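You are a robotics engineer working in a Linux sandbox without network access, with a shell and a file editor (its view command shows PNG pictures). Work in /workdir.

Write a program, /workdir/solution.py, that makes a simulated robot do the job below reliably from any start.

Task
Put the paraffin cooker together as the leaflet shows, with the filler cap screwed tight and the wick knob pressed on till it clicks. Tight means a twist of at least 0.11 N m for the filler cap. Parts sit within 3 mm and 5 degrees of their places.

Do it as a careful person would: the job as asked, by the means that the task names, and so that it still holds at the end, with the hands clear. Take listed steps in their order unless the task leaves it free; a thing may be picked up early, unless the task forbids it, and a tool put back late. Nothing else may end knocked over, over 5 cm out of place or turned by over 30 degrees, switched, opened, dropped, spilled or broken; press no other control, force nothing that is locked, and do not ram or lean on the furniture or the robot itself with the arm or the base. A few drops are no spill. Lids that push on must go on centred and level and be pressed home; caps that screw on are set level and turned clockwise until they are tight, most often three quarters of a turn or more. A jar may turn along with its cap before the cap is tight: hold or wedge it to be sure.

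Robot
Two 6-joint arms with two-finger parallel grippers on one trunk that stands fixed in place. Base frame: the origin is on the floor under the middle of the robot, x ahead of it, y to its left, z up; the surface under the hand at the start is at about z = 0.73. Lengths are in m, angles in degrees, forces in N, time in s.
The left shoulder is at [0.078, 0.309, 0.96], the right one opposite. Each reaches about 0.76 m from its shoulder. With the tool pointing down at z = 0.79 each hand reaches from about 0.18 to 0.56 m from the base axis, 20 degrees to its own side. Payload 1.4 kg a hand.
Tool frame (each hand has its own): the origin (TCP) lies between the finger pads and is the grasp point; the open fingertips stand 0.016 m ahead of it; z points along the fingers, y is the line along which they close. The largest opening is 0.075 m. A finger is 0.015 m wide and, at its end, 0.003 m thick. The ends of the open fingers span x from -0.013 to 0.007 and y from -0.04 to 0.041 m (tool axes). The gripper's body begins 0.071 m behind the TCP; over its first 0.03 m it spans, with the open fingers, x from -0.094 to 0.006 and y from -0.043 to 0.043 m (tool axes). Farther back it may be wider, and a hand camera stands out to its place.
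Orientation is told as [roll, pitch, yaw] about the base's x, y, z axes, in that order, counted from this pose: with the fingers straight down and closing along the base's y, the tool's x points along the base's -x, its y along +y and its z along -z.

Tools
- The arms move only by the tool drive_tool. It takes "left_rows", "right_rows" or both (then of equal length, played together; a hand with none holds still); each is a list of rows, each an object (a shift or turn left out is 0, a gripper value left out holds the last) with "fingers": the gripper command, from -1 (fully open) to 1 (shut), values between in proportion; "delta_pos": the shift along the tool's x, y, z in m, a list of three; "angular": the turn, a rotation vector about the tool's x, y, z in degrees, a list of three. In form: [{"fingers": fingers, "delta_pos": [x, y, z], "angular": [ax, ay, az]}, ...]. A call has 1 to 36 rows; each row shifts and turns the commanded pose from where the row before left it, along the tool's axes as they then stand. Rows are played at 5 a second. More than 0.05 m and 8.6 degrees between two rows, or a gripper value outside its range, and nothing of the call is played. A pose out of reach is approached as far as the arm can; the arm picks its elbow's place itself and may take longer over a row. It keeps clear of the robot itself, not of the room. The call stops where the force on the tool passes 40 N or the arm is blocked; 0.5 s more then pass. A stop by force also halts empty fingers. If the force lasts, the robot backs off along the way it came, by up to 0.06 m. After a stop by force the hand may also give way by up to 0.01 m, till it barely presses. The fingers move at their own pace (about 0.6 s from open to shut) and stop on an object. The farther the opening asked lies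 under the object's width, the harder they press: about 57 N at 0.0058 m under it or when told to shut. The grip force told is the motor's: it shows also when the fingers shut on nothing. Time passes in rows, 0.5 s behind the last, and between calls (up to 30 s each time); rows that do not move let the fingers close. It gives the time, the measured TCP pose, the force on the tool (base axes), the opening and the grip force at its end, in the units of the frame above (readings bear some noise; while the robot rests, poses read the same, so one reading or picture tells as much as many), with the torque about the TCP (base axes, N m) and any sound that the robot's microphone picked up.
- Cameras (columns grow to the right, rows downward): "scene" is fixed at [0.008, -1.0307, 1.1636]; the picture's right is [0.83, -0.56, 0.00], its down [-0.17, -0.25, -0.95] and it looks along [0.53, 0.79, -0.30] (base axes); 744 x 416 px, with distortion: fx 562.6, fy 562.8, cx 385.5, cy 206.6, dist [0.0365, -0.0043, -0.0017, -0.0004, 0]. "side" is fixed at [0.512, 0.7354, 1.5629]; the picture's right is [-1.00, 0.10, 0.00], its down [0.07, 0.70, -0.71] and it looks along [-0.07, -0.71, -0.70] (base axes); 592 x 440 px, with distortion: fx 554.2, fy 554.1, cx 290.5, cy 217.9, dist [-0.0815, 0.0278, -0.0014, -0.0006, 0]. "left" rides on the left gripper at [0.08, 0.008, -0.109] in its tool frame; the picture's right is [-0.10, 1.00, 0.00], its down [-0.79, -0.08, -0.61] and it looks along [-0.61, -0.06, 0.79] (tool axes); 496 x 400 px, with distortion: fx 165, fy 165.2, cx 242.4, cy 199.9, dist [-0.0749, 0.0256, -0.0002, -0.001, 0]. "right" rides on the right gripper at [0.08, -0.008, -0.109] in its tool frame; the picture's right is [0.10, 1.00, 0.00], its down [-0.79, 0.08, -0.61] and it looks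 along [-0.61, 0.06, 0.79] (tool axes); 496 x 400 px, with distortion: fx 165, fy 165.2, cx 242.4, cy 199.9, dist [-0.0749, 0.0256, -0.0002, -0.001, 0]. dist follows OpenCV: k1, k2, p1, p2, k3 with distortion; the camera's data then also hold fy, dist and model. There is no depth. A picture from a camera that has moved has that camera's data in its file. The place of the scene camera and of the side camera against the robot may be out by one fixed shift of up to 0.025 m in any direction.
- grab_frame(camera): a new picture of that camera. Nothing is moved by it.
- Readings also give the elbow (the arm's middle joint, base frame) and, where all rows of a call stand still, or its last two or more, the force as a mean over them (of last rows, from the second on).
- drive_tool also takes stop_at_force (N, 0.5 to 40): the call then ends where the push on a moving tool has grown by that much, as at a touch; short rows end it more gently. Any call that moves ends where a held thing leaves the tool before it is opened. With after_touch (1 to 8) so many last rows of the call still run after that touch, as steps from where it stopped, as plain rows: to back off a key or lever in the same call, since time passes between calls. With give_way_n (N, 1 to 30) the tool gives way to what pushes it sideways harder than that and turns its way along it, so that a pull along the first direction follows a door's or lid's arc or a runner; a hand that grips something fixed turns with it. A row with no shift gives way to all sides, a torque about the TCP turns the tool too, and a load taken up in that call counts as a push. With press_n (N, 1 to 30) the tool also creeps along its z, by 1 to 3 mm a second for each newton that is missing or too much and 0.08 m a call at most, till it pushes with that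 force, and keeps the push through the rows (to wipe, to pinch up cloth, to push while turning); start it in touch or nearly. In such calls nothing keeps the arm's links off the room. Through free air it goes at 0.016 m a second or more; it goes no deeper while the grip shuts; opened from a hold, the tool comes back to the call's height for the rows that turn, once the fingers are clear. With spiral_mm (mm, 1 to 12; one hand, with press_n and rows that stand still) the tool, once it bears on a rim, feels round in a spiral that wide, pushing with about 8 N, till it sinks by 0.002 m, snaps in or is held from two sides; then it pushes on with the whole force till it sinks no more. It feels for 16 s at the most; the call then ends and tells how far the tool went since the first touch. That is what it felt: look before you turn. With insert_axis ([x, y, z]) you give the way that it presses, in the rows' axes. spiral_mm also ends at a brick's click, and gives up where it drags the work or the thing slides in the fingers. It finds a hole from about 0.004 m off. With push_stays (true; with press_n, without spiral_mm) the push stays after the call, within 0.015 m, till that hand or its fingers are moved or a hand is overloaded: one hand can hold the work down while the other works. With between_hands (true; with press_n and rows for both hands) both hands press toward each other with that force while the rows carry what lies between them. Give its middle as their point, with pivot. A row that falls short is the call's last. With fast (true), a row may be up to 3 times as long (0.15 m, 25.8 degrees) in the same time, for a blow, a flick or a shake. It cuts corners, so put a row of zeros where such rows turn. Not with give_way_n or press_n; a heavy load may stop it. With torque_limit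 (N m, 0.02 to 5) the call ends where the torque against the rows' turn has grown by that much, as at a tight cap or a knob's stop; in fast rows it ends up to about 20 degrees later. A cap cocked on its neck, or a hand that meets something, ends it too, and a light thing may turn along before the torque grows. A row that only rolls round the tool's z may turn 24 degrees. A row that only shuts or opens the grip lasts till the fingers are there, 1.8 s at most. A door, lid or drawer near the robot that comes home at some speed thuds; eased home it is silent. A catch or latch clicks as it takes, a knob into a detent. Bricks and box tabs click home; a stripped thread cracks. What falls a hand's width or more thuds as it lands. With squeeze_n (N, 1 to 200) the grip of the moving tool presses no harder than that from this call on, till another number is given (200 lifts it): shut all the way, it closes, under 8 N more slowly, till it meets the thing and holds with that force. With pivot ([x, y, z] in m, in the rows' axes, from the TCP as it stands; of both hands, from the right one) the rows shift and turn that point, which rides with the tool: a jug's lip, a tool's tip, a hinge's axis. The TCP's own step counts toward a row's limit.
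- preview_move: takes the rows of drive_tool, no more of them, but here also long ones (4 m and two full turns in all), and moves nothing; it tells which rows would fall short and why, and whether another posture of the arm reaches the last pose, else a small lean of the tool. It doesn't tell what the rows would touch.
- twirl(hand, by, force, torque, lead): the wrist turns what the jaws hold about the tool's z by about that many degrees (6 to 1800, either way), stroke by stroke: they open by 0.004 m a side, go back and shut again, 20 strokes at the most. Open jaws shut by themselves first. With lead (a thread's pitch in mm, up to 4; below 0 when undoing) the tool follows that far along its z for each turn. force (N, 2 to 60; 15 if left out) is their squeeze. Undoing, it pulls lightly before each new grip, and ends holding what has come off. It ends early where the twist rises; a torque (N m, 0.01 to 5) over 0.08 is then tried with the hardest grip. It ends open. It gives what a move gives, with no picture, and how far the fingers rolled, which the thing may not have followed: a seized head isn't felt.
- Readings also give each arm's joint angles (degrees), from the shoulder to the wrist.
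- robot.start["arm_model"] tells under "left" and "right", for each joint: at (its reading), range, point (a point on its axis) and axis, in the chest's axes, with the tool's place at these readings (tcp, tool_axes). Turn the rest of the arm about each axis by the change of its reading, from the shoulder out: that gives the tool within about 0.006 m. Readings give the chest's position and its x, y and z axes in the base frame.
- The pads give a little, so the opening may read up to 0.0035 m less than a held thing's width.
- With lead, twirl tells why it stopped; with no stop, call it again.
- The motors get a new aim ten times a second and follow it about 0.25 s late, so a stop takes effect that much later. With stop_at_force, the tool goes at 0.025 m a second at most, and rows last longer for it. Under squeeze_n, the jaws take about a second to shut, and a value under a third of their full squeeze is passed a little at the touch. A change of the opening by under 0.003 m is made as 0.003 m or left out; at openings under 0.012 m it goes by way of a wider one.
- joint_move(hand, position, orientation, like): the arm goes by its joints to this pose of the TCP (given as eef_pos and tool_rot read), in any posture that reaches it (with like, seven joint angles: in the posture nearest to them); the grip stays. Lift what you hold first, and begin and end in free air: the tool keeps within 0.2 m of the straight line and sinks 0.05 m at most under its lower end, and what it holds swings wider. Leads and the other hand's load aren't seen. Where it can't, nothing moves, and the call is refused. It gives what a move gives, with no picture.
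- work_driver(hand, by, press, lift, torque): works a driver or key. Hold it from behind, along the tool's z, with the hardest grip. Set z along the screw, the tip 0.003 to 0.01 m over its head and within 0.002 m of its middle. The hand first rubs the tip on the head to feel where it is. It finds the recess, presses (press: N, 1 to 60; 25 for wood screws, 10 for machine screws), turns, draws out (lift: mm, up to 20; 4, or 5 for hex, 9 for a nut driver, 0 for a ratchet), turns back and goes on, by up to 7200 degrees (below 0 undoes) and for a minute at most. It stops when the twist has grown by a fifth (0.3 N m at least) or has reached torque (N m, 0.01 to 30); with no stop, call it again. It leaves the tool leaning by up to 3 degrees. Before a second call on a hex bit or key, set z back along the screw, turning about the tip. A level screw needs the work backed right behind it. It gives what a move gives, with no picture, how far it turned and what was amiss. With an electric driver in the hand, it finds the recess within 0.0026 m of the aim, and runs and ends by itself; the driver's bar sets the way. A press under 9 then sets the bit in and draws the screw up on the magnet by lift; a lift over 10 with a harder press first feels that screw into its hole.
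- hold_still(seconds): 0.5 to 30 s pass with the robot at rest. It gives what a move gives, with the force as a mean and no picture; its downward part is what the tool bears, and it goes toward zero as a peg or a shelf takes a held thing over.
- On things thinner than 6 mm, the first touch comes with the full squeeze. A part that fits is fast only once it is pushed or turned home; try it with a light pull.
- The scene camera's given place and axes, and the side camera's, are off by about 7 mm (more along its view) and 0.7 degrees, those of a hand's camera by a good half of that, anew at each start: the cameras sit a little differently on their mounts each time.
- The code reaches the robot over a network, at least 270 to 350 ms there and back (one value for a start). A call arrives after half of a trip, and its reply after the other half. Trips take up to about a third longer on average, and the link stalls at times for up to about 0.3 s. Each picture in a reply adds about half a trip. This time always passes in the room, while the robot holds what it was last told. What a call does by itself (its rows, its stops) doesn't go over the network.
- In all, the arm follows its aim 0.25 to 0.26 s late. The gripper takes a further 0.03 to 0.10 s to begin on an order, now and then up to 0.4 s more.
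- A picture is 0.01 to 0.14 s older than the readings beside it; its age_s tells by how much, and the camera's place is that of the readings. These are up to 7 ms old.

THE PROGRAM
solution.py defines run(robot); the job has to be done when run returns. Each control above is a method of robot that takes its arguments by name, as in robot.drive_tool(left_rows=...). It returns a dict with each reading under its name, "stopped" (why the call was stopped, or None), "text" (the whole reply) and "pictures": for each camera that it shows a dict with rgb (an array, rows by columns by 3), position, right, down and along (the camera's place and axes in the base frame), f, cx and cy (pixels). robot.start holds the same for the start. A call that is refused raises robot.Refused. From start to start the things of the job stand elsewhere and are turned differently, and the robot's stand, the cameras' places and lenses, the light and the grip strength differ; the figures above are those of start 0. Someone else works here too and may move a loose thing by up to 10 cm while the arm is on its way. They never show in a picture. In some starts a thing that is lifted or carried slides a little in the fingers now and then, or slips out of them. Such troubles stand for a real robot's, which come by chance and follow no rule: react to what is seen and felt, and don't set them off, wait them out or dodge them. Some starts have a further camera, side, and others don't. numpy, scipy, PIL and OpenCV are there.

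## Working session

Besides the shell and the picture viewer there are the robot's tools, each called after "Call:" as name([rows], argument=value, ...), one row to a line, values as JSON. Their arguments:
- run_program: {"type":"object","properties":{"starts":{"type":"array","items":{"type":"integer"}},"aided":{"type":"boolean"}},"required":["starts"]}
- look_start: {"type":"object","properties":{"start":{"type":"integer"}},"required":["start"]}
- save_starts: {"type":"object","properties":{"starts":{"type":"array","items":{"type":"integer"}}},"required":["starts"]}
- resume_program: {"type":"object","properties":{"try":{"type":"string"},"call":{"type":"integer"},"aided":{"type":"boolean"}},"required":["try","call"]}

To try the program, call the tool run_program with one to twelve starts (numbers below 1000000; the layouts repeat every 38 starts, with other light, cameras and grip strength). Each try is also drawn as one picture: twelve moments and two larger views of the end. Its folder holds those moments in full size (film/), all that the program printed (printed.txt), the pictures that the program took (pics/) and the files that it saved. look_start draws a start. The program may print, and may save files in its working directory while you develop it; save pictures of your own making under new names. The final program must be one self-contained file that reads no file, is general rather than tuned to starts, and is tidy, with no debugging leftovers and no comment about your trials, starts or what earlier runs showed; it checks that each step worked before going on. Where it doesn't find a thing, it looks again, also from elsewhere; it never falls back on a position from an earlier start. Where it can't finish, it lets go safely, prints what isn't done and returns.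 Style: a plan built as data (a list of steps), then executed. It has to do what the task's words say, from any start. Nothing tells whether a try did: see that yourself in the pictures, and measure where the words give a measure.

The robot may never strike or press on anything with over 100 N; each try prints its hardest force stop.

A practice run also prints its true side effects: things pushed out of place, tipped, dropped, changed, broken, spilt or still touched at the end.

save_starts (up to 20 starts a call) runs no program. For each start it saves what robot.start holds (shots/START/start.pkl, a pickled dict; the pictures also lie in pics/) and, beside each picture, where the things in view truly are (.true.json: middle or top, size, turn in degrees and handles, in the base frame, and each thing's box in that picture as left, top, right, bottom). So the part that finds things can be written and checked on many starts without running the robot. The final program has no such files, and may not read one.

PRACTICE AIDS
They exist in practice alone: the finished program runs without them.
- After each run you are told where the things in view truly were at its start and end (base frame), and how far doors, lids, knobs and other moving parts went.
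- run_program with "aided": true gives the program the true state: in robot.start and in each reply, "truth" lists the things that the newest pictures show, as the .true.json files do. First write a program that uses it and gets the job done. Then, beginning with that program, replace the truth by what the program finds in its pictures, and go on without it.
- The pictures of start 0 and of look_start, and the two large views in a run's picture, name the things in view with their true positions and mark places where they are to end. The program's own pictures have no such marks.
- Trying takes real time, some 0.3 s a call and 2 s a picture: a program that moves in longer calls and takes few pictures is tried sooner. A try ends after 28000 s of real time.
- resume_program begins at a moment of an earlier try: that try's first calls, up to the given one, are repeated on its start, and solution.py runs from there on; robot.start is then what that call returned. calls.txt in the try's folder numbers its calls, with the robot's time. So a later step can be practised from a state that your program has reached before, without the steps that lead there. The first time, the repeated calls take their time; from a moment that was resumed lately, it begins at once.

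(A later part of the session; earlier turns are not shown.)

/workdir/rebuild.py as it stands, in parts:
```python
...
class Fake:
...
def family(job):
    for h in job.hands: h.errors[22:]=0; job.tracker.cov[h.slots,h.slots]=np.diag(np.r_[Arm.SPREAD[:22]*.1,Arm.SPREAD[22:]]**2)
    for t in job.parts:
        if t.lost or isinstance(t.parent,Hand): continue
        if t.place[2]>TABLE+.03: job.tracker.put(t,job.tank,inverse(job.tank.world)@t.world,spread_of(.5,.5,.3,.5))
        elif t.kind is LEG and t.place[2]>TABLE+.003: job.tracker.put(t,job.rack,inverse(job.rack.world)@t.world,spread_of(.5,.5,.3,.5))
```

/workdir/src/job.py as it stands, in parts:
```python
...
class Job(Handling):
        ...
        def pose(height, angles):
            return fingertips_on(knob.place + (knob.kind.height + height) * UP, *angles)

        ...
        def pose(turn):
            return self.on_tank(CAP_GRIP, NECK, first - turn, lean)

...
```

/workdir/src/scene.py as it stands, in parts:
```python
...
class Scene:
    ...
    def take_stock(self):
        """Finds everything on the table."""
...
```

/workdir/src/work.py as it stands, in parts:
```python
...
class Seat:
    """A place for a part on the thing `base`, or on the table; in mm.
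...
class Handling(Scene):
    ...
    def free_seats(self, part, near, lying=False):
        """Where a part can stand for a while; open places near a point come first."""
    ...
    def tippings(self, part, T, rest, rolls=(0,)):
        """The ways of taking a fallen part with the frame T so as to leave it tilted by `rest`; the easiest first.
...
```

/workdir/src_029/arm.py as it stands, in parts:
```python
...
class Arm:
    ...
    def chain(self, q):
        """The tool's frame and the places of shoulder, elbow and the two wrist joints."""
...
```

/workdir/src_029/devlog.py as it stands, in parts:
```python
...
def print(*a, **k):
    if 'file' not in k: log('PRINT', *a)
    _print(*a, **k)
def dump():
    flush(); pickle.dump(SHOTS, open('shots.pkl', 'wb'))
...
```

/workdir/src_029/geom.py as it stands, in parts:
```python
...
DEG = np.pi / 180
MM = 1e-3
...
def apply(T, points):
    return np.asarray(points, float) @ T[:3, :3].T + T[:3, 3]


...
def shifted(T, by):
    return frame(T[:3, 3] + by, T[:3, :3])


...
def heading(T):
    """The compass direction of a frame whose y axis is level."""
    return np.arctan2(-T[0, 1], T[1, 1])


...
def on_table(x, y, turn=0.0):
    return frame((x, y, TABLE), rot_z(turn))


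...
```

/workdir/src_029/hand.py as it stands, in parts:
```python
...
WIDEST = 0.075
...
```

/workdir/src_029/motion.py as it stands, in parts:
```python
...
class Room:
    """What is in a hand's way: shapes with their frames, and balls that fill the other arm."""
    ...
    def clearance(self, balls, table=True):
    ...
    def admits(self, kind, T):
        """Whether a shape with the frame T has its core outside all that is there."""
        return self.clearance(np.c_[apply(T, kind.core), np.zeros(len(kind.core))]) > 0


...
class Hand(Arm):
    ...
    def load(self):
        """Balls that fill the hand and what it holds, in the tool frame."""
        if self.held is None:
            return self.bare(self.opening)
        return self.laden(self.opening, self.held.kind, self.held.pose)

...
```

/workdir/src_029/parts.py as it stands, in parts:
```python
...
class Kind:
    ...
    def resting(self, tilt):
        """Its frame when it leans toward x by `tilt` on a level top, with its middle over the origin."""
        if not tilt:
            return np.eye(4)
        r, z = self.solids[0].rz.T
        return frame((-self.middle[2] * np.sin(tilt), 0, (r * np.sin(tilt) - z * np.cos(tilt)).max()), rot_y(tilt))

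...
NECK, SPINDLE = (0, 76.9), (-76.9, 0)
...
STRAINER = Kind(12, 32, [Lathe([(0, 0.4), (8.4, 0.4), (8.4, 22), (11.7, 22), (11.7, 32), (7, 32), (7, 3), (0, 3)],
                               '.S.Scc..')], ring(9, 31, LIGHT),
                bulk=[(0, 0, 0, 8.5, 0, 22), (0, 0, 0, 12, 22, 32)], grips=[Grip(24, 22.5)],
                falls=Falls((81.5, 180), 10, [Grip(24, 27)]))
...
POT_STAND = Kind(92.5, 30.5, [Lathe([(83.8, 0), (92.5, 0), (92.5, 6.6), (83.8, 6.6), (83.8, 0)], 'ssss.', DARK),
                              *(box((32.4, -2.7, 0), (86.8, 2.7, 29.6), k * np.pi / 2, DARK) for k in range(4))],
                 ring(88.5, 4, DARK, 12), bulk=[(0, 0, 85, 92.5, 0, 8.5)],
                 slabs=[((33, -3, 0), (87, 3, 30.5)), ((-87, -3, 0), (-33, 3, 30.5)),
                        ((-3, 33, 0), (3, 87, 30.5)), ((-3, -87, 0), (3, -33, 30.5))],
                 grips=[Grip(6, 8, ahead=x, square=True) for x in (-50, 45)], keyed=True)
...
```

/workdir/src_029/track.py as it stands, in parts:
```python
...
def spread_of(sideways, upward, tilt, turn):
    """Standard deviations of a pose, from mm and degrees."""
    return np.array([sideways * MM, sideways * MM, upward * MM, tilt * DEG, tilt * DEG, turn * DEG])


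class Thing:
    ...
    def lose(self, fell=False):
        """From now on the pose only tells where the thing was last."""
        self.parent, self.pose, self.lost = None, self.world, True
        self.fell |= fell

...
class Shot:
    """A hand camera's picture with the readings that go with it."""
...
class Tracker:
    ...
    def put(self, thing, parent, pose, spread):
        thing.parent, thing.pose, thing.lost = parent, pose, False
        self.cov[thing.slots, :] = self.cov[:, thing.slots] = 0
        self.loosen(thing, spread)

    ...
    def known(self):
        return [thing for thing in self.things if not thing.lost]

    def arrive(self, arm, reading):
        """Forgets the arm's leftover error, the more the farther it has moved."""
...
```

View /workdir/runs/030_start1056/film.png

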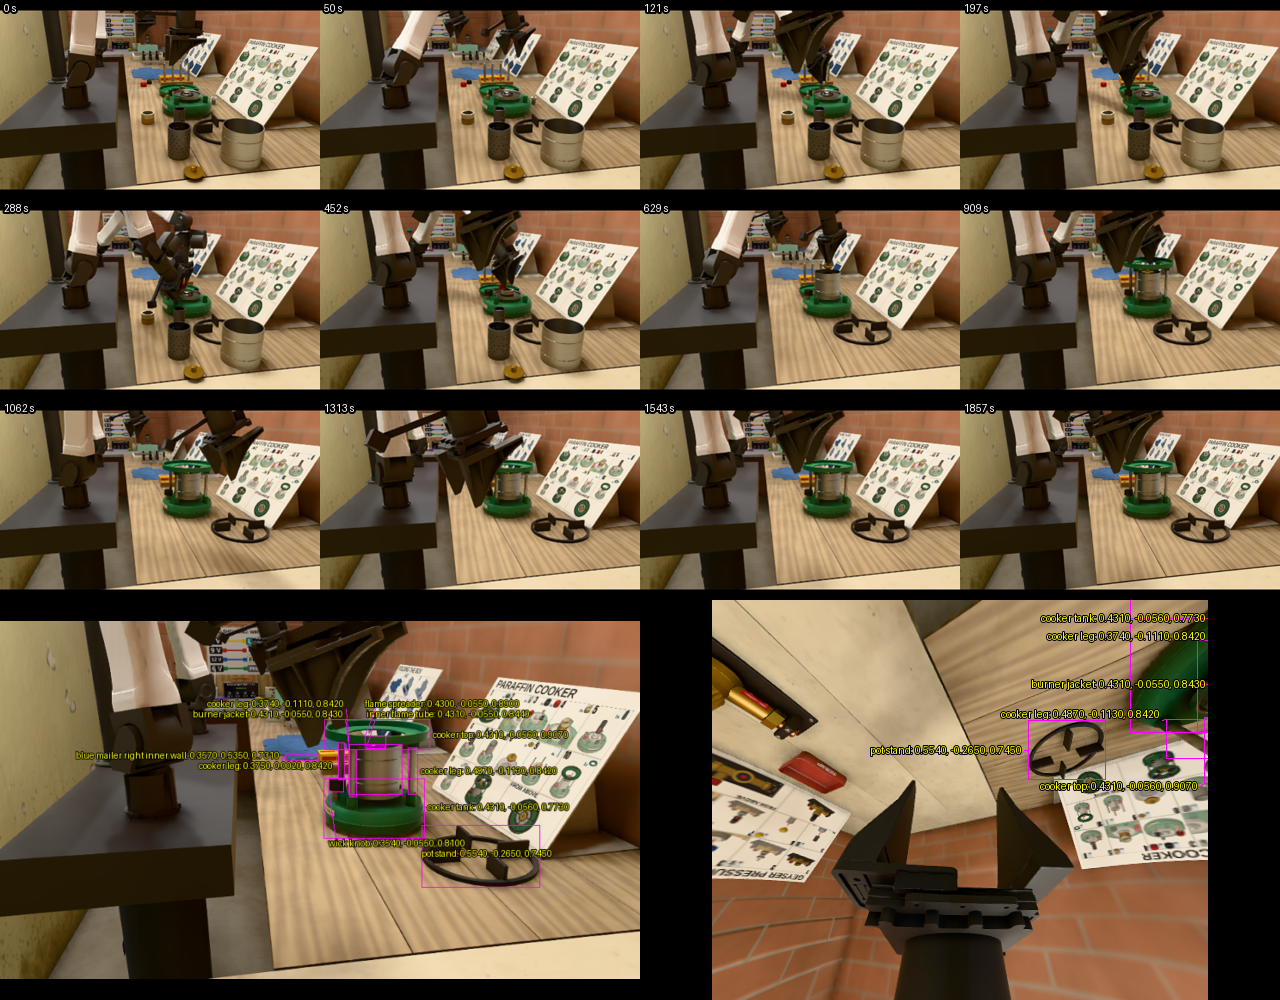

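View /workdir/runs/030_start1051/film.png

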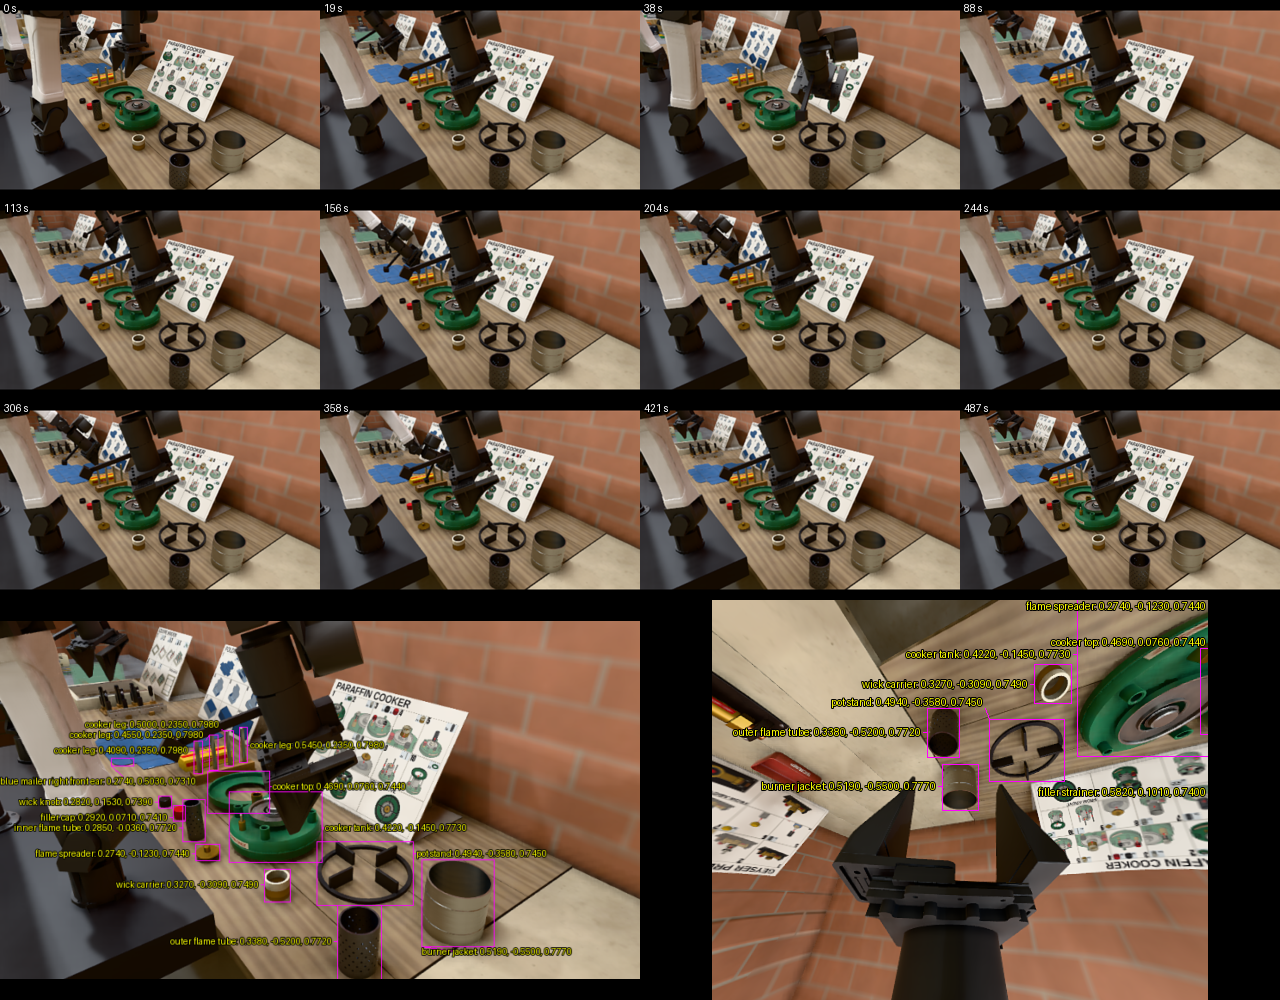

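```bash
cd /workdir; cat replay.py rebuild.py t70.py src/xr.py; cat src/find.py; ls runs/030_start1051/pics/*.png | xargs -n1 basename | tr '\n' ' '; cat runs/030_start1051/pics/003_left.json
```

```text
"""replay.py runs... : the stock-taking on logged survey shots"""
import json
exec(open('rebuild.py').read())
def live(run):
    S=shots_of(run);n=int([l for l in open(f'runs/{run}/out.txt') if 'STOCK' in l][0].split(']')[0][1:])
    F=Fake(0)
    for h in ('left','right'):
        d=json.load(open(f'runs/{run}/pics/000_{h}.json'));d['rgb']=cv2.imread(f'runs/{run}/pics/000_{h}.png')[...,::-1];F.start['pictures'][h]=d
    job=Job(F);es=[e for e in S.values() if e['n']<=n and 'png' in e][:14]
    for h in job.hands:
        e=next(e for e in es if e['hand']==h.name);h.mount=inverse(e['reading'])@e['told']
    shots=[shot_of(job,e) for e in es];job.survey=lambda v:shots;job.views=lambda o=0:0
    job.find_lost=lambda:None
    return job,shots,es[-1]['truth']
if __name__=='__main__':
  for run in sys.argv[1:]:
    job,shots,truth=live(run);t=time.time()
    try: job.take_stock()
    except Exception as e: print(run,'ERR',repr(e))
    o=[]
    for th in job.tracker.known():
        c=[x for x in truth if x['name']=={'tank':'cooker tank'}.get(th.name,'cooker leg' if th.kind is LEG else th.name)]
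        if c: o.append(min((th.place[:2]-x['centre'][:2] for x in c),key=np.linalg.norm)/MM)
    o=np.array(o);print(run,len(o),'mean',o.mean(0),'max',np.abs(o).max(0),[t.name for t in job.tracker.things if t.lost],round(time.time()-t),flush=True)
"""Rebuilds a Job from a logged shot."""
import pickle,time,sys
exec(''.join(open(f'/workdir/src/{f}.py').read() for f in 'geom shape view hand parts arm track motion find scene work job'.split()))
np.set_printoptions(precision=2,suppress=True,linewidth=200)
_d=open('/workdir/dev.py').read();exec(_d[_d.index('def virtual'):_d.index('def truth')])
class Fake:
    Refused=Exception
    def __init__(s,start): s.start=pickle.load(open(f'/workdir/shots/{start}/start.pkl','rb'))
def data(e):
    T=e['told'];return dict(rgb=cv2.imdecode(e['png'],1),f=e['focal'][0],fy=e['focal'][1],cx=e['centre'][0],cy=e['centre'][1],dist=e['dist'],position=T[:3,3],right=T[:3,0],down=T[:3,1],along=T[:3,2])
def shots_of(run): return {e['n']:e for e in pickle.load(open(f'/workdir/runs/{run}/shots.pkl','rb'))}
def rebuild(S,n,held=None,parked=True,spread=(.6,.1,.05,.5)):
    job=Job(Fake(0));e=S[n];H={h.name:h for h in job.hands};job.tracker.cov*=.01
    for x in S.values():
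        if x['n']<=n:
            h=H[x['hand']];h.errors=x['errors'].copy();h.mount=inverse(x['reading'])@x['told'];h.opening=x['opening'];h.reading=h.command=h.seen_at=x['reading']
    hand=H[e['hand']];o=job.other(hand)
    if parked: o.reading=o.command=o.chain(o.rest_joints)[0]
    T={t.name:t for t in job.tracker.things}
    for name,W in e['things'].items(): job.tracker.put(T[name],None,W,spread_of(*spread))
    job.table=ConvexHull([W[:2,3] for k,W in next(x for x in S.values() if len(x['things'])>12)['things'].items() if 'leaflet' not in k and 'pack' not in k]).equations
    if held:
        p=T[held];job.tracker.reparent(p,hand);hand.held=p;hand.way=Way(hand,p.kind.grips[0],0,0)
    return job,hand,T
def shot_of(job,e):
    h={h.name:h for h in job.hands}[e['hand']];h.opening=e['opening'];return Shot(h,data(e))
def overlay(job,shot,thing,W,N=420):
    cam=shot.camera;E=job.tracker.points_in_view(shot,thing,inverse(cam)@thing.world,cam)
    return virtual(shot.picture,cam,apply(thing.world,thing.kind.middle),W,N,[(apply(thing.world,E[:,:3]),(0,255,255))],.8)
def family(job):
    for h in job.hands: h.errors[22:]=0; job.tracker.cov[h.slots,h.slots]=np.diag(np.r_[Arm.SPREAD[:22]*.1,Arm.SPREAD[22:]]**2)
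    for t in job.parts:
        if t.lost or isinstance(t.parent,Hand): continue
        if t.place[2]>TABLE+.03: job.tracker.put(t,job.tank,inverse(job.tank.world)@t.world,spread_of(.5,.5,.3,.5))
        elif t.kind is LEG and t.place[2]>TABLE+.003: job.tracker.put(t,job.rack,inverse(job.rack.world)@t.world,spread_of(.5,.5,.3,.5))
exec(open('rebuild.py').read())
S=shots_of('025_start1034')
job,hand,T=rebuild(S,369);family(job)
j=T['burner jacket']
job.tracker.put(j,None,on_table(.389,-.444,146*DEG)@JACKET.resting(90*DEG),ON_TABLE);j.fell=True
job.lose_pushed(j);print([t.name for t in job.parts if t.lost])
job.tracker.put(T['flame spreader'],None,on_table(.371,-.516),ON_TABLE)
job.lose_pushed(j);print([t.name for t in job.parts if t.lost])
seat=Seat(job.tank,(0,0),158,75,66)
t=time.time();p=job.swivel_plan(j,seat);print(p[0],p[1].name,p[2],time.time()-t)
for x,y in ((.43,-.475),(.39,-.444),(.45,-.56)):
  o=[]
  for h in range(0,180,15):
    W=on_table(x,y,h*DEG)@JACKET.resting(90*DEG)
    w=job.tippings(j,W,np.pi/2);o.append(f"{h}:{w and round(w[0].cost,1)}")
  print(x,y,*o)
def resumed(robot, run, n, held=None):
    S = {e['n']: e for e in pickle.load(open(f'/workdir/runs/{run}/shots.pkl', 'rb')) if 'reading' in e}
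    live = robot.start; robot = Counted(robot); robot.start = pickle.load(open('/workdir/shots/0/start.pkl', 'rb'))
    job = Job(robot); H = {h.name: h for h in job.hands}; e = S[n]; CALLS[0] = n
    for h in job.hands: job.tracker.cov[h.slots, h.slots] = np.diag(np.r_[Arm.SPREAD[:22] * 0.12, Arm.SPREAD[22:]] ** 2)
    for x in S.values():
        if x['n'] <= n:
            h = H[x['hand']]; h.errors = x['errors'].copy(); h.mount = inverse(x['reading']) @ x['told']; h.seen_at = x['reading']
    r = robot._r.hold_still(seconds=0.5)
    for h in job.hands: h.note(r); h.command = h.reading
    T = {t.name: t for t in job.tracker.things}; sp = spread_of(1, .1, .05, .5)
    for name, W in e['things'].items(): job.tracker.put(T[name], None, W, sp)
    for t in job.parts:
        if t.lost or t.name == held: continue
        if t.place[2] > TABLE + 0.03: job.tracker.put(t, job.tank, inverse(job.tank.world) @ t.world, sp / 2)
        elif t.kind is LEG and t.place[2] > TABLE + 0.003: job.tracker.put(t, job.rack, inverse(job.rack.world) @ t.world, sp / 2)
    job.table = ConvexHull([W[:2, 3] for k, W in next(x for x in S.values() if len(x['things']) > 12)['things'].items() if 'leaflet' not in k and 'pack' not in k]).equations
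    if held:
        hand = H[e['hand']]; p = T[held]; job.tracker.reparent(p, hand); hand.held = p; hand.way = Way(hand, p.kind.grips[0], 0, 0)
    return job, T
def experiment(f):
    def run(robot):
        try: f(robot)
        except Exception: log(traceback.format_exc()); _print(traceback.format_exc()[-600:])
        log('END', stamp()); dump()
    return run
def joints_told(h): return np.array(h.robot.last[h.name + '_joint angles'])
# --------------------------------------------------------------------------- finding

def ramp(value, low, high):
    return np.clip((value - low) / (high - low), 0, 1)


class Clues:
    """What a picture tells a search: the direction of its edges, its colours and what is in the way."""

    def __init__(self, shot, things):
        self.shot, self.camera = shot, shot.camera
        image = shot.picture.smooth
        du, dv = (cv2.Sobel(image, -1, *order, scale=1 / 8) for order in ((1, 0), (0, 1)))
        power = (du * du + dv * dv).sum(-1) + 60
        doubled = np.dstack([(du * du - dv * dv).sum(-1) / power, 2 * (du * dv).sum(-1) / power])
        self.edges = np.dstack([cv2.GaussianBlur(doubled, (0, 0), 0.6), self.depth(things)])
        r, g, b = np.moveaxis(image + 10, -1, 0)
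        total = r + g + b
        red, yellow, bright = (r - g) / total, (r + g - 2 * b) / 2 / total, total / 3
        grey = ramp(yellow, 0.085, 0.04) * ramp(np.abs(red), 0.1, 0.05)
        dark = np.maximum(ramp(bright, 100, 55), grey * ramp(bright, 170, 120)) * ramp(red, -0.15, -0.05)
        self.colours = {GREEN: ramp((g - np.maximum(r, b)) / total, 0.02, 0.08), RED: ramp(red, 0.15, 0.27), DARK: dark,
                        LIGHT: grey * ramp(bright, 80, 140), BRASS: ramp(yellow, 0.11, 0.22) * ramp(red, 0.3, 0.2)}

    def depth(self, things):
        """For each pixel, how far away the gripper or a known thing blocks the view."""
        picture = self.shot.picture
        depth = np.full(picture.rgb.shape[:2], 9, np.float32)
        back = inverse(self.camera)
        covers = [(apply(inverse(self.shot.arm.eye), block.corners), 0) for block in self.shot.blocks]
        covers += [(apply(back @ thing.world, thing.kind.balls[:, :3]), np.linalg.norm(apply(back, thing.place)))
                   for thing in things if thing.kind.solid]
        for X, far in sorted(covers, key=lambda cover: -cover[1]):
            X = X[X[:, 2] > 0.25 * np.linalg.norm(X, axis=1)]
            if len(X) > 2:
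                hull = cv2.convexHull(picture.project(X).astype(np.int32))
                cv2.fillConvexPoly(depth, hull, far)
                cv2.polylines(depth, [hull], True, far, 3 if far else 7)
        depth[:2] = depth[-2:] = depth[:, :2] = depth[:, -2:] = 0
        return depth

    def evidence(self, kind, poses):
        """Sums over the edges and over the spots of a shape at places near each other.

        The rows are: agreement of the edges, their share in view, and the same for the spots.
        """
        picture, sums = self.shot.picture, np.zeros((4, len(poses)), np.float32)
        back = inverse(self.camera)
        mean = frame(poses[:, :3, 3].mean(0), poses[0, :3, :3])
        T = back @ mean
        centre = apply(T, kind.middle)
        far = np.linalg.norm(centre)
        if far > 0.62 + kind.radius or centre[2] < 0.4 * far or not picture.inside(picture.project(centre), -40):
            return sums
        moves = ((poses[:, :3, 3] - mean[:3, 3]) @ back[:3, :3].T).astype(np.float32)[:, None]

        def seen(points):
            X = apply(T, points).astype(np.float32) + moves
            uv = picture.project(X)
            values = sample(self.edges, uv)
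            return uv, values, (values[..., 2] ** 2 > (X * X).sum(-1)) & (X[..., 2] > 0.05)

        E = edge_points(kind.solids, inverse(T)[:3, 3], kind.size / 8)
        E = E[np.linspace(0, len(E) - 1, min(len(E), 48)).astype(int)]
        if len(E):
            n = picture.across(apply(T, E[:, :3]), E[:, 3:6] @ T[:3, :3].T, E[:, 6:9] @ T[:3, :3].T)[1]
            _, values, visible = seen(E[:, :3])
            agreement = values[..., 0] * (n[:, 0] ** 2 - n[:, 1] ** 2) + values[..., 1] * 2 * n[:, 0] * n[:, 1]
            sums[:2] = (agreement * visible).mean(1), visible.mean(1)
        spots = kind.spots if mean[2, 2] > 0.99 or not len(kind.falls.marks) else self.marks(kind, mean)
        if len(spots):
            uv, _, visible = seen(spots[:, :3])
            sums[2:] = (self.colour(uv, spots) * visible).mean(1), visible.mean(1)
        return sums * min(1, (0.3 / far) ** 2)

    def colour(self, uv, spots):
        """How well the picture has the colours of these spots at their places."""
        tints = spots[:, 3]
        return sum(sample(self.colours[tint][..., None], uv)[..., 0] * (tints == tint) for tint in set(tints))

    def marks(self, kind, T):
        """The marks of a shape that face the camera."""
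        marks = kind.falls.marks
        return marks[~hidden(kind.solids, marks[:, :3], apply(inverse(T), self.camera[:3, 3]))]

    def marks_seen(self, kind, T):
        """How well each mark in view has its colour."""
        marks = self.marks(kind, T)
        X = apply(inverse(self.camera) @ T, marks[:, :3])
        uv = self.shot.picture.project(X)
        return (self.colour(uv, marks) + np.zeros(len(X)))[sample(self.edges, uv)[:, 2] > np.linalg.norm(X, axis=1)]

    def rim_seen(self, kind, T):
        """The contrast across the rim on a shape's underside, and how squarely that faces the camera."""
        pose, picture = inverse(self.camera) @ T, self.shot.picture
        X = apply(pose, [np.array(ring(kind.falls.rim + off, 0, 0, 16))[:, :3] for off in (-0.0025, 0.0025)])
        uv = picture.project(X)
        if not kind.falls.rim or (sample(self.edges, uv)[..., 2] < np.linalg.norm(X, axis=-1)).any():
            return 0, 0
        inside, outside = np.log(picture.sample(uv).max(-1) + 15)
        return np.abs(inside - outside).mean(), max(unit(pose[:3, 3]) @ pose[:3, 2] - 0.3, 0)


def scores(clues, kind, poses):
    """How well the pictures speak for a shape at each of these places."""
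    edge, edge_share, colour, colour_share = sum(c.evidence(kind, poses) for c in clues)
    if not kind.solids:
        return colour / (colour_share + 0.3)
    return edge / (edge_share + 0.3) * (0.25 + 0.75 * colour / (colour_share + 0.05) if len(kind.spots) else 1)


def likely_places(clues, kind, area, step, attitudes=(on_table(0, 0),)):
    """The best place in each tile of the table within (x0, x1, y0, y1), with its score, the best first."""
    side = step * int(np.ceil(0.08 / step))
    offsets = np.stack(np.meshgrid(*[np.arange(0, side - 1e-6, step)] * 2), -1).reshape(-1, 2)
    found = []
    for x in np.arange(area[0], area[1], side):
        for y in np.arange(area[2], area[3], side):
            for T in attitudes:
                poses = np.tile(T, (len(offsets), 1, 1))
                poses[:, :2, 3] += offsets + (x, y)
                values = scores(clues, kind, poses)
                found.append((values.max(), poses[values.argmax()]))
    found.sort(key=lambda entry: -entry[0])
    places = [apply(T, kind.middle) for _, T in found]
    return [entry for i, entry in enumerate(found[:40])
            if all(np.linalg.norm(places[i] - other) > 0.02 for other in places[:i])]


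000_left.png 000_right.png 000_scene.png 000_side.png 003_left.png 006_left.png 009_left.png 011_left.png 014_left.png 016_left.png 019_left.png 023_right.png 025_right.png 028_right.png 031_right.png 033_right.png 036_right.png 038_right.png 044_left.png 048_left.png 050_left.png 053_left.png 056_left.png 058_left.png 062_left.png 066_left.png 072_left.png 074_left.png 080_left.png 086_left.png 090_left.png 093_left.png 096_left.png 116_left.png 118_left.png 121_left.png 123_left.png 126_left.png 128_left.png 132_left.png 135_left.png 142_left.png 144_left.png 150_left.png 154_left.png 158_left.png 163_left.png 167_left.png 172_left.png 176_left.png 178_left.png 183_left.png 204_right.png 209_left.png 211_left.png 213_left.png 216_left.png 218_left.png {"position": [0.1699, 0.3832, 1.0498], "right": [-0.1591, 0.9871, 0.0212], "down": [0.6428, 0.0873, 0.761], "along": [0.7494, 0.1347, -0.6483], "f": 165.0, "cx": 242.4, "cy": 199.9, "fy": 165.2, "dist": [-0.0749, 0.0256, -0.0002, -0.001, 0], "model": "radial", "age_s": 0.026}
```

Call:
save_starts(starts=[1051,1056])

```text
shots/1051: start.pkl, pics/000_scene.true.json, pics/000_right.true.json, pics/000_left.true.json, pics/000_side.true.json
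shots/1056: start.pkl, pics/000_scene.true.json, pics/000_right.true.json, pics/000_left.true.json, pics/000_side.true.json
```

```bash
cd /workdir && cat > pr.py <<'E'
import json,glob,os
exec(open('rebuild.py').read())
def pic(run,n):
    f=glob.glob(f'runs/{run}/pics/{n:03d}_[lr]*.json')[0];d=json.load(open(f));d['rgb']=cv2.imread(f[:-4]+'png')[...,::-1].copy();return f.split('_')[-1][:-5],d
def numbers(run): return sorted(int(os.path.basename(f).split('_')[0]) for f in glob.glob(f'runs/{run}/pics/*_[lr]*.json'))[2:]
def shot_n(job,run,n,opening=WIDEST):
    h,d=pic(run,n);hand=job.hands[h=='right'];hand.opening=opening;s=Shot(hand,d);hand.command=hand.reading;job.tracker.arrive(hand,s.reading);return s
def stock(run,count=14):
    job=Job(Fake(int(run.split('start')[1])));shots=[shot_n(job,run,n) for n in numbers(run)[:count]]
    sv,vw,fl=job.survey,job.views,job.find_lost
    job.survey=lambda v:shots;job.views=lambda o=0:0;job.find_lost=lambda:None
    job.take_stock();del job.survey,job.views,job.find_lost
    for h in job.hands: h.reading=h.command=h.chain(h.rest_joints)[0]
    return job,{t.name:t for t in job.tracker.things}
E
cat > t71.py <<'E'
exec(open('pr.py').read())
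run='030_start1056';job,T=stock(run)
for t in job.tracker.known(): print(t.name,t.place/MM,round(heading(t.world)/DEG))
N=numbers(run);print(N[-135:-90])
p=T['pot stand']
for t in job.parts:
    if t is not p: t.lose()
room=Room([(t.world,t.kind) for t in job.tracker.known() if t is not p])
W=on_table(.554,-.265);print('admits',room.admits(POT_STAND,W),room.clearance(np.c_[apply(W,POT_STAND.core),np.zeros(len(POT_STAND.core))]))
print(POT_STAND.core)
E
export OMP_NUM_THREADS=1; ls shots/1056 2>/dev/null; grep -n "grab" runs/030_start1056/calls.txt | sed -n '118,140p' | tr '\n' ' '; cat runs/030_start1051/calls.txt | sed -n '38,187p' | sed 's/ s drive_tool//; s/ s grab_frame/G/' | tr '\n' ';'
```

```text
pics
start.pkl
582:582 1065.2 s grab_frame 584:584 1068.7 s grab_frame 586:586 1073.6 s grab_frame 588:588 1076.5 s grab_frame 590:590 1085.8 s grab_frame 592:592 1088.1 s grab_frame 594:594 1091.9 s grab_frame 597:597 1098.8 s grab_frame 599:599 1101.6 s grab_frame 601:601 1106.8 s grab_frame 603:603 1109.5 s grab_frame 605:605 1112.7 s grab_frame 607:607 1116.1 s grab_frame 609:609 1121.9 s grab_frame 612:612 1128.3 s grab_frame 614:614 1131.1 s grab_frame 616:616 1134.3 s grab_frame 618:618 1136.6 s grab_frame 620:620 1140.2 s grab_frame 622:622 1145.2 s grab_frame 625:625 1160.1 s grab_frame 627:627 1162.9 s grab_frame 629:629 1168.2 s grab_frame 38 109.2;39 109.5G;40 113.5;41 113.8G;42 126.5;43 126.9G;44 132.3;45 132.7G;46 147.2;47 151.9;48 152.2G;49 153.7;50 156.1;51 156.5G;52 157.8;53 159.8;54 162.8;55 169.2;56 169.6G;57 172.7;58 173.0G;59 174.8;60 175.8;61 179.5;62 180.7;63 181.1G;64 183.2;65 184.2;66 187.9;67 189.1;68 189.4G;69 192.1;70 194.5;71 195.8;72 196.1G;73 204.5;74 204.8G;75 206.5;76 207.8;77 208.1G;78 209.8;79 210.9;80 211.9;81 212.9;82 214.3;83 215.5;84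 216.8;85 218.1;86 219.4;87 220.6;88 221.9;89 223.1;90 224.2;91 226.1;92 229.1;93 231.0;94 234.9;95 235.3G;96 239.9;97 240.3G;98 244.3;99 244.6G;100 255.7;101 256.1G;102 259.6;103 260.0G;104 265.5;105 265.9G;106 290.3;107 293.8;108 294.1G;109 295.6;110 298.2;111 298.6G;112 299.9;113 301.8;114 305.0;115 306.1;116 312.1;117 312.4G;118 315.4;119 315.8G;120 317.7;121 318.8;122 322.5;123 323.8;124 324.2G;125 325.9;126 329.6;127 330.8;128 331.1G;129 332.9;130 336.5;131 337.8;132 338.1G;133 340.2;134 343.9;135 345.2;136 345.5G;137 347.5;138 351.2;139 352.5;140 352.8G;141 355.6;142 358.3;143 359.5;144 359.9G;145 363.3;146 366.0;147 367.3;148 367.6G;149 375.3;150 375.7G;151 377.3;152 378.4;153 379.8;154 380.1G;155 381.7;156 382.8;157 383.8;158 385.0;159 386.4;160 387.7;161 389.0;162 390.3;163 391.6;164 392.9;165 394.2;166 395.5;167 396.7;168 398.0;169 399.0;170 400.9;171 404.1;172 407.6;173 413.1;174 413.4G;175 418.9;176 421.1;177 425.8;178 426.2G;179 428.8;180 429.1G;181 439.1;182 439.6G;183 443.2;184 443.6G;185 450.7;186 451.0G;187 487.1;
```

```bash
cd /workdir && export OMP_NUM_THREADS=1; (time python3 t71.py) 2>&1 | tail -45 & cd /workdir && python3 - <<'E'
import cv2,numpy as np,glob
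fs=sorted(glob.glob('runs/030_start1051/pics/*_[lr]*.png'))[16:]
ims=[]
for f in fs:
    i=cv2.imread(f)[40:300,110:390];cv2.putText(i,f.split('/')[-1][:5],(3,14),0,.5,(0,255,255),1);ims.append(i)
ims=ims[:36];ims+=[ims[0]*0]*(-len(ims)%6)
cv2.imwrite('v/a.png',np.vstack([np.hstack(ims[i:i+6]) for i in range(0,len(ims),6)]))
E
wait
```

```text
tank [431.03 -56.88 729.95] 1
leg rack [479.87 335.66 730.02] 0
filler strainer [568.91  -2.39 730.  ] 0
wick knob [334.11 413.12 730.  ] 0
filler cap [295.7  357.19 730.  ] 0
wick carrier [ 263.91 -151.35  730.01] 0
inner flame tube [ 352.56 -257.72  730.01] 0
outer flame tube [ 322.01 -383.46  729.99] 0
burner jacket [ 475.13 -430.37  730.01] 0
flame spreader [ 334.68 -481.91  730.  ] 0
leg 1 [412.37 335.8  736.01] 0
leg 2 [457.37 335.71 736.02] 0
leg 3 [502.37 335.61 736.02] 0
leg 4 [547.37 335.51 736.03] 0
cooker top [455.93 178.44 729.99] 0
pot stand [ 492.79 -268.45  730.02] 0
candle pack [475. 450. 730.] 0
leaflet [700. -75. 730.] 0
second leaflet [730. 735. 730.] 0
[729, 731, 733, 735, 737, 739, 742, 744, 746, 748, 750, 752, 756, 758, 760, 762, 764, 766, 768, 770, 772, 774, 777, 779, 781, 783, 785, 787, 789, 793, 795, 797, 799, 801, 803, 806, 808, 810, 812, 814, 816, 819, 821, 823, 825]
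admits False -0.004250000000000014
[[ 0.09  0.    0.  ]
 [ 0.06  0.    0.02]
 [-0.06  0.    0.02]
 [ 0.    0.06  0.02]
 [ 0.   -0.06  0.02]]

real	1m33.270s
user	1m31.079s
sys	0m1.295s
```

View /workdir/v/a.png

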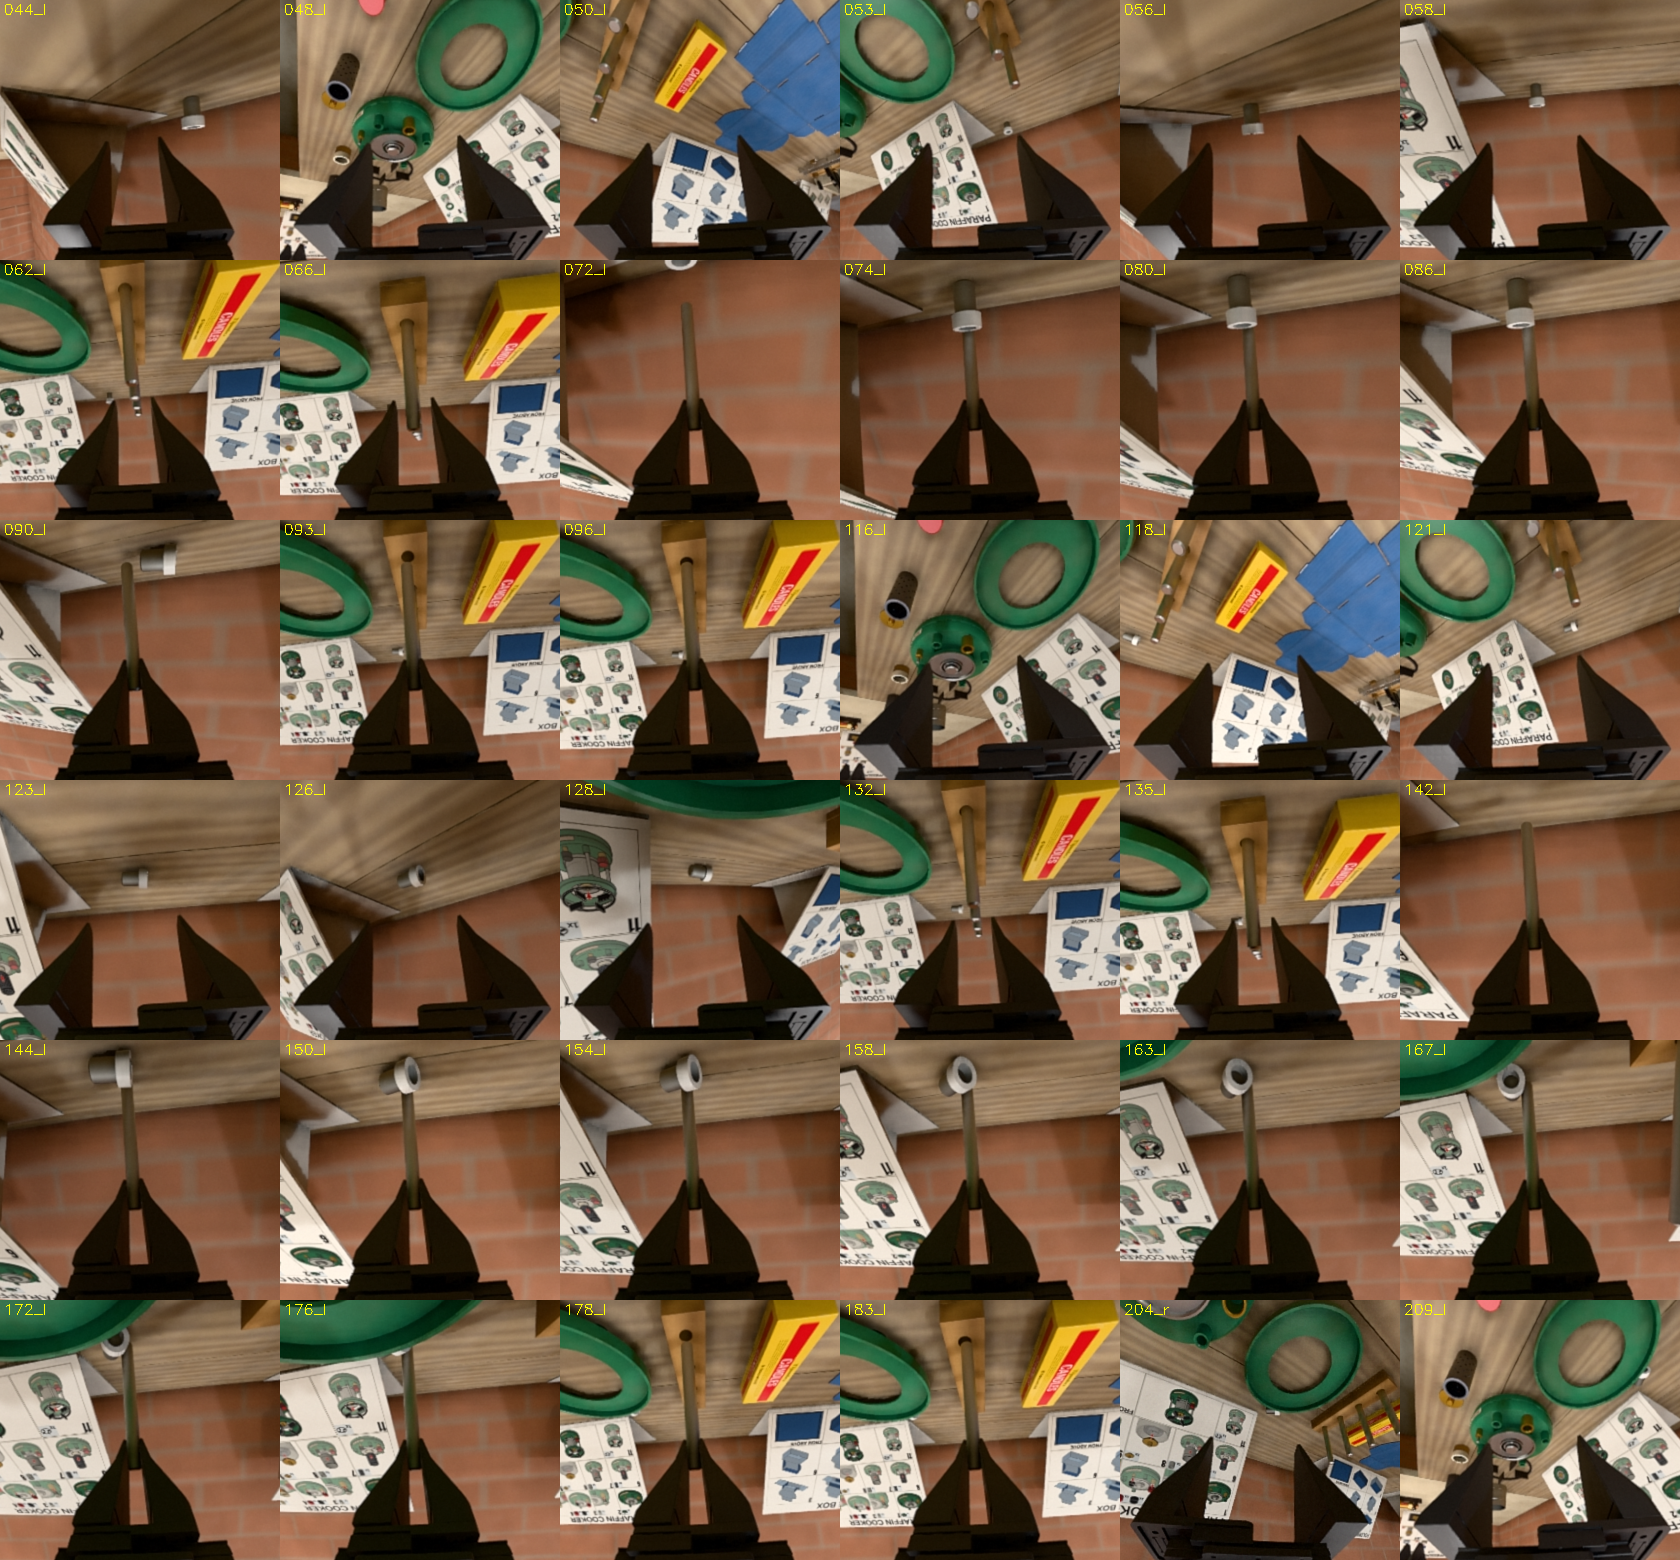

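```bash
cd /workdir && export OMP_NUM_THREADS=1; cat > t72.py <<'E'
exec(open('pr.py').read())
run='030_start1051';job,T=stock(run)
for t in job.tracker.known(): print(t.name,t.place/MM,round(heading(t.world)/DEG))
pickle.dump(dict(things={t.name:t.world for t in job.tracker.known()},errors=[h.errors for h in job.hands],table=job.table),open('v/s1051.pkl','wb'))
E
cat > st.py <<'E'
exec(open('pr.py').read())
def state(n):
    d=pickle.load(open(f'v/s{n}.pkl','rb'));job=Job(Fake(n));T={t.name:t for t in job.tracker.things}
    for h,e in zip(job.hands,d['errors']): h.errors=e;h.reading=h.command=h.chain(h.rest_joints)[0]
    for k,W in d['things'].items(): job.tracker.put(T[k],None,W,spread_of(.6,.1,.05,.5))
    family(job);job.table=d['table'];return job,T
E
cat > t73.py <<'E'
exec(open('st.py').read())
job,T=state(1051);p=T['filler strainer'];top=T['cooker top'];seat=Seat(job.tank,NECK,79,78.4,56)
tilt=81.5*DEG
def tips(x,y,hs=range(0,360,30)):
    o=[]
    for h in hs:
        w=job.tippings(p,on_table(x,y,h*DEG)@STRAINER.resting(tilt),tilt);o.append(f"{h}:{w and round(w[0].cost,1)}")
    return ' '.join(o).replace('[]','-')
t=time.time()
print('here',tips(.584,.101),time.time()-t)
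for x,y in ((.58,.14),(.56,.17),(.6,.06),(.61,.12)): print(x,y,tips(x,y))
W=top.pose.copy()
for dx in (-.02,-.04,-.5):
    top.pose=shifted(W,np.array([dx,0,0]));print('top',dx,tips(.584,.101))
top.pose=W
print([s.at[:2]/MM for s in job.free_seats(top,top.place)])
E
time python3 t72.py; time python3 t73.py
```

```text
tank [ 423.16 -145.74  729.95] 0
leg rack [477.93 235.49 729.97] 0
filler strainer [700. 123. 730.] 0
wick knob [284.04 153.16 730.  ] 0
filler cap [293.75  71.83 730.  ] 0
wick carrier [ 328.19 -309.9   730.  ] 0
inner flame tube [286.09 -35.9  730.01] 0
outer flame tube [ 339.73 -521.39  730.02] 0
burner jacket [ 520.73 -552.91  730.02] 0
flame spreader [ 275.14 -122.7   730.01] 0
leg 1 [410.43 235.75 735.96] 0
leg 2 [455.43 235.57 735.97] 0
leg 3 [500.43 235.4  735.98] 0
leg 4 [545.43 235.22 735.99] 0
cooker top [471.58  76.09 730.02] 0
pot stand [ 495.28 -359.01  730.  ] 1
candle pack [475. 350. 730.] 0
leaflet [ 705. -125.  730.] 0
second leaflet [720. 625. 730.] 0
here 0:2.6 30:4.1 60:- 90:- 120:- 150:- 180:- 210:- 240:- 270:- 300:- 330:- 1.0448009967803955
0.58 0.14 0:2.2 30:2.5 60:9.0 90:5.2 120:- 150:- 180:- 210:3.5 240:- 270:- 300:- 330:6.2
0.56 0.17 0:2.0 30:2.2 60:3.2 90:8.2 120:4.7 150:- 180:- 210:4.3 240:- 270:- 300:- 330:-
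0.6 0.06 0:4.2 30:- 60:- 90:- 120:- 150:- 180:4.9 210:- 240:- 270:- 300:- 330:-
0.61 0.12 0:3.3 30:3.4 60:- 90:- 120:- 150:2.5 180:2.3 210:2.9 240:- 270:- 300:- 330:2.5
top -0.02 0:2.3 30:2.8 60:9.0 90:4.5 120:9.3 150:- 180:2.5 210:4.4 240:- 270:4.9 300:3.8 330:2.2
top -0.04 0:2.3 30:2.8 60:4.2 90:4.5 120:8.5 150:2.1 180:2.1 210:2.7 240:3.7 270:4.7 300:3.8 330:2.2
top -0.5 0:2.3 30:2.8 60:4.2 90:4.5 120:8.5 150:2.1 180:2.1 210:2.7 240:3.5 270:4.7 300:3.8 330:2.2
[array([460.,  90.]), array([490.,  90.]), array([490.,  60.]), array([460.,  60.]), array([430.,  90.]), array([520.,  90.]), array([ 340., -510.])]
real	1m31.998s
user	1m29.773s
sys	0m1.338s

real	0m9.326s
user	0m9.144s
sys	0m0.078s
```

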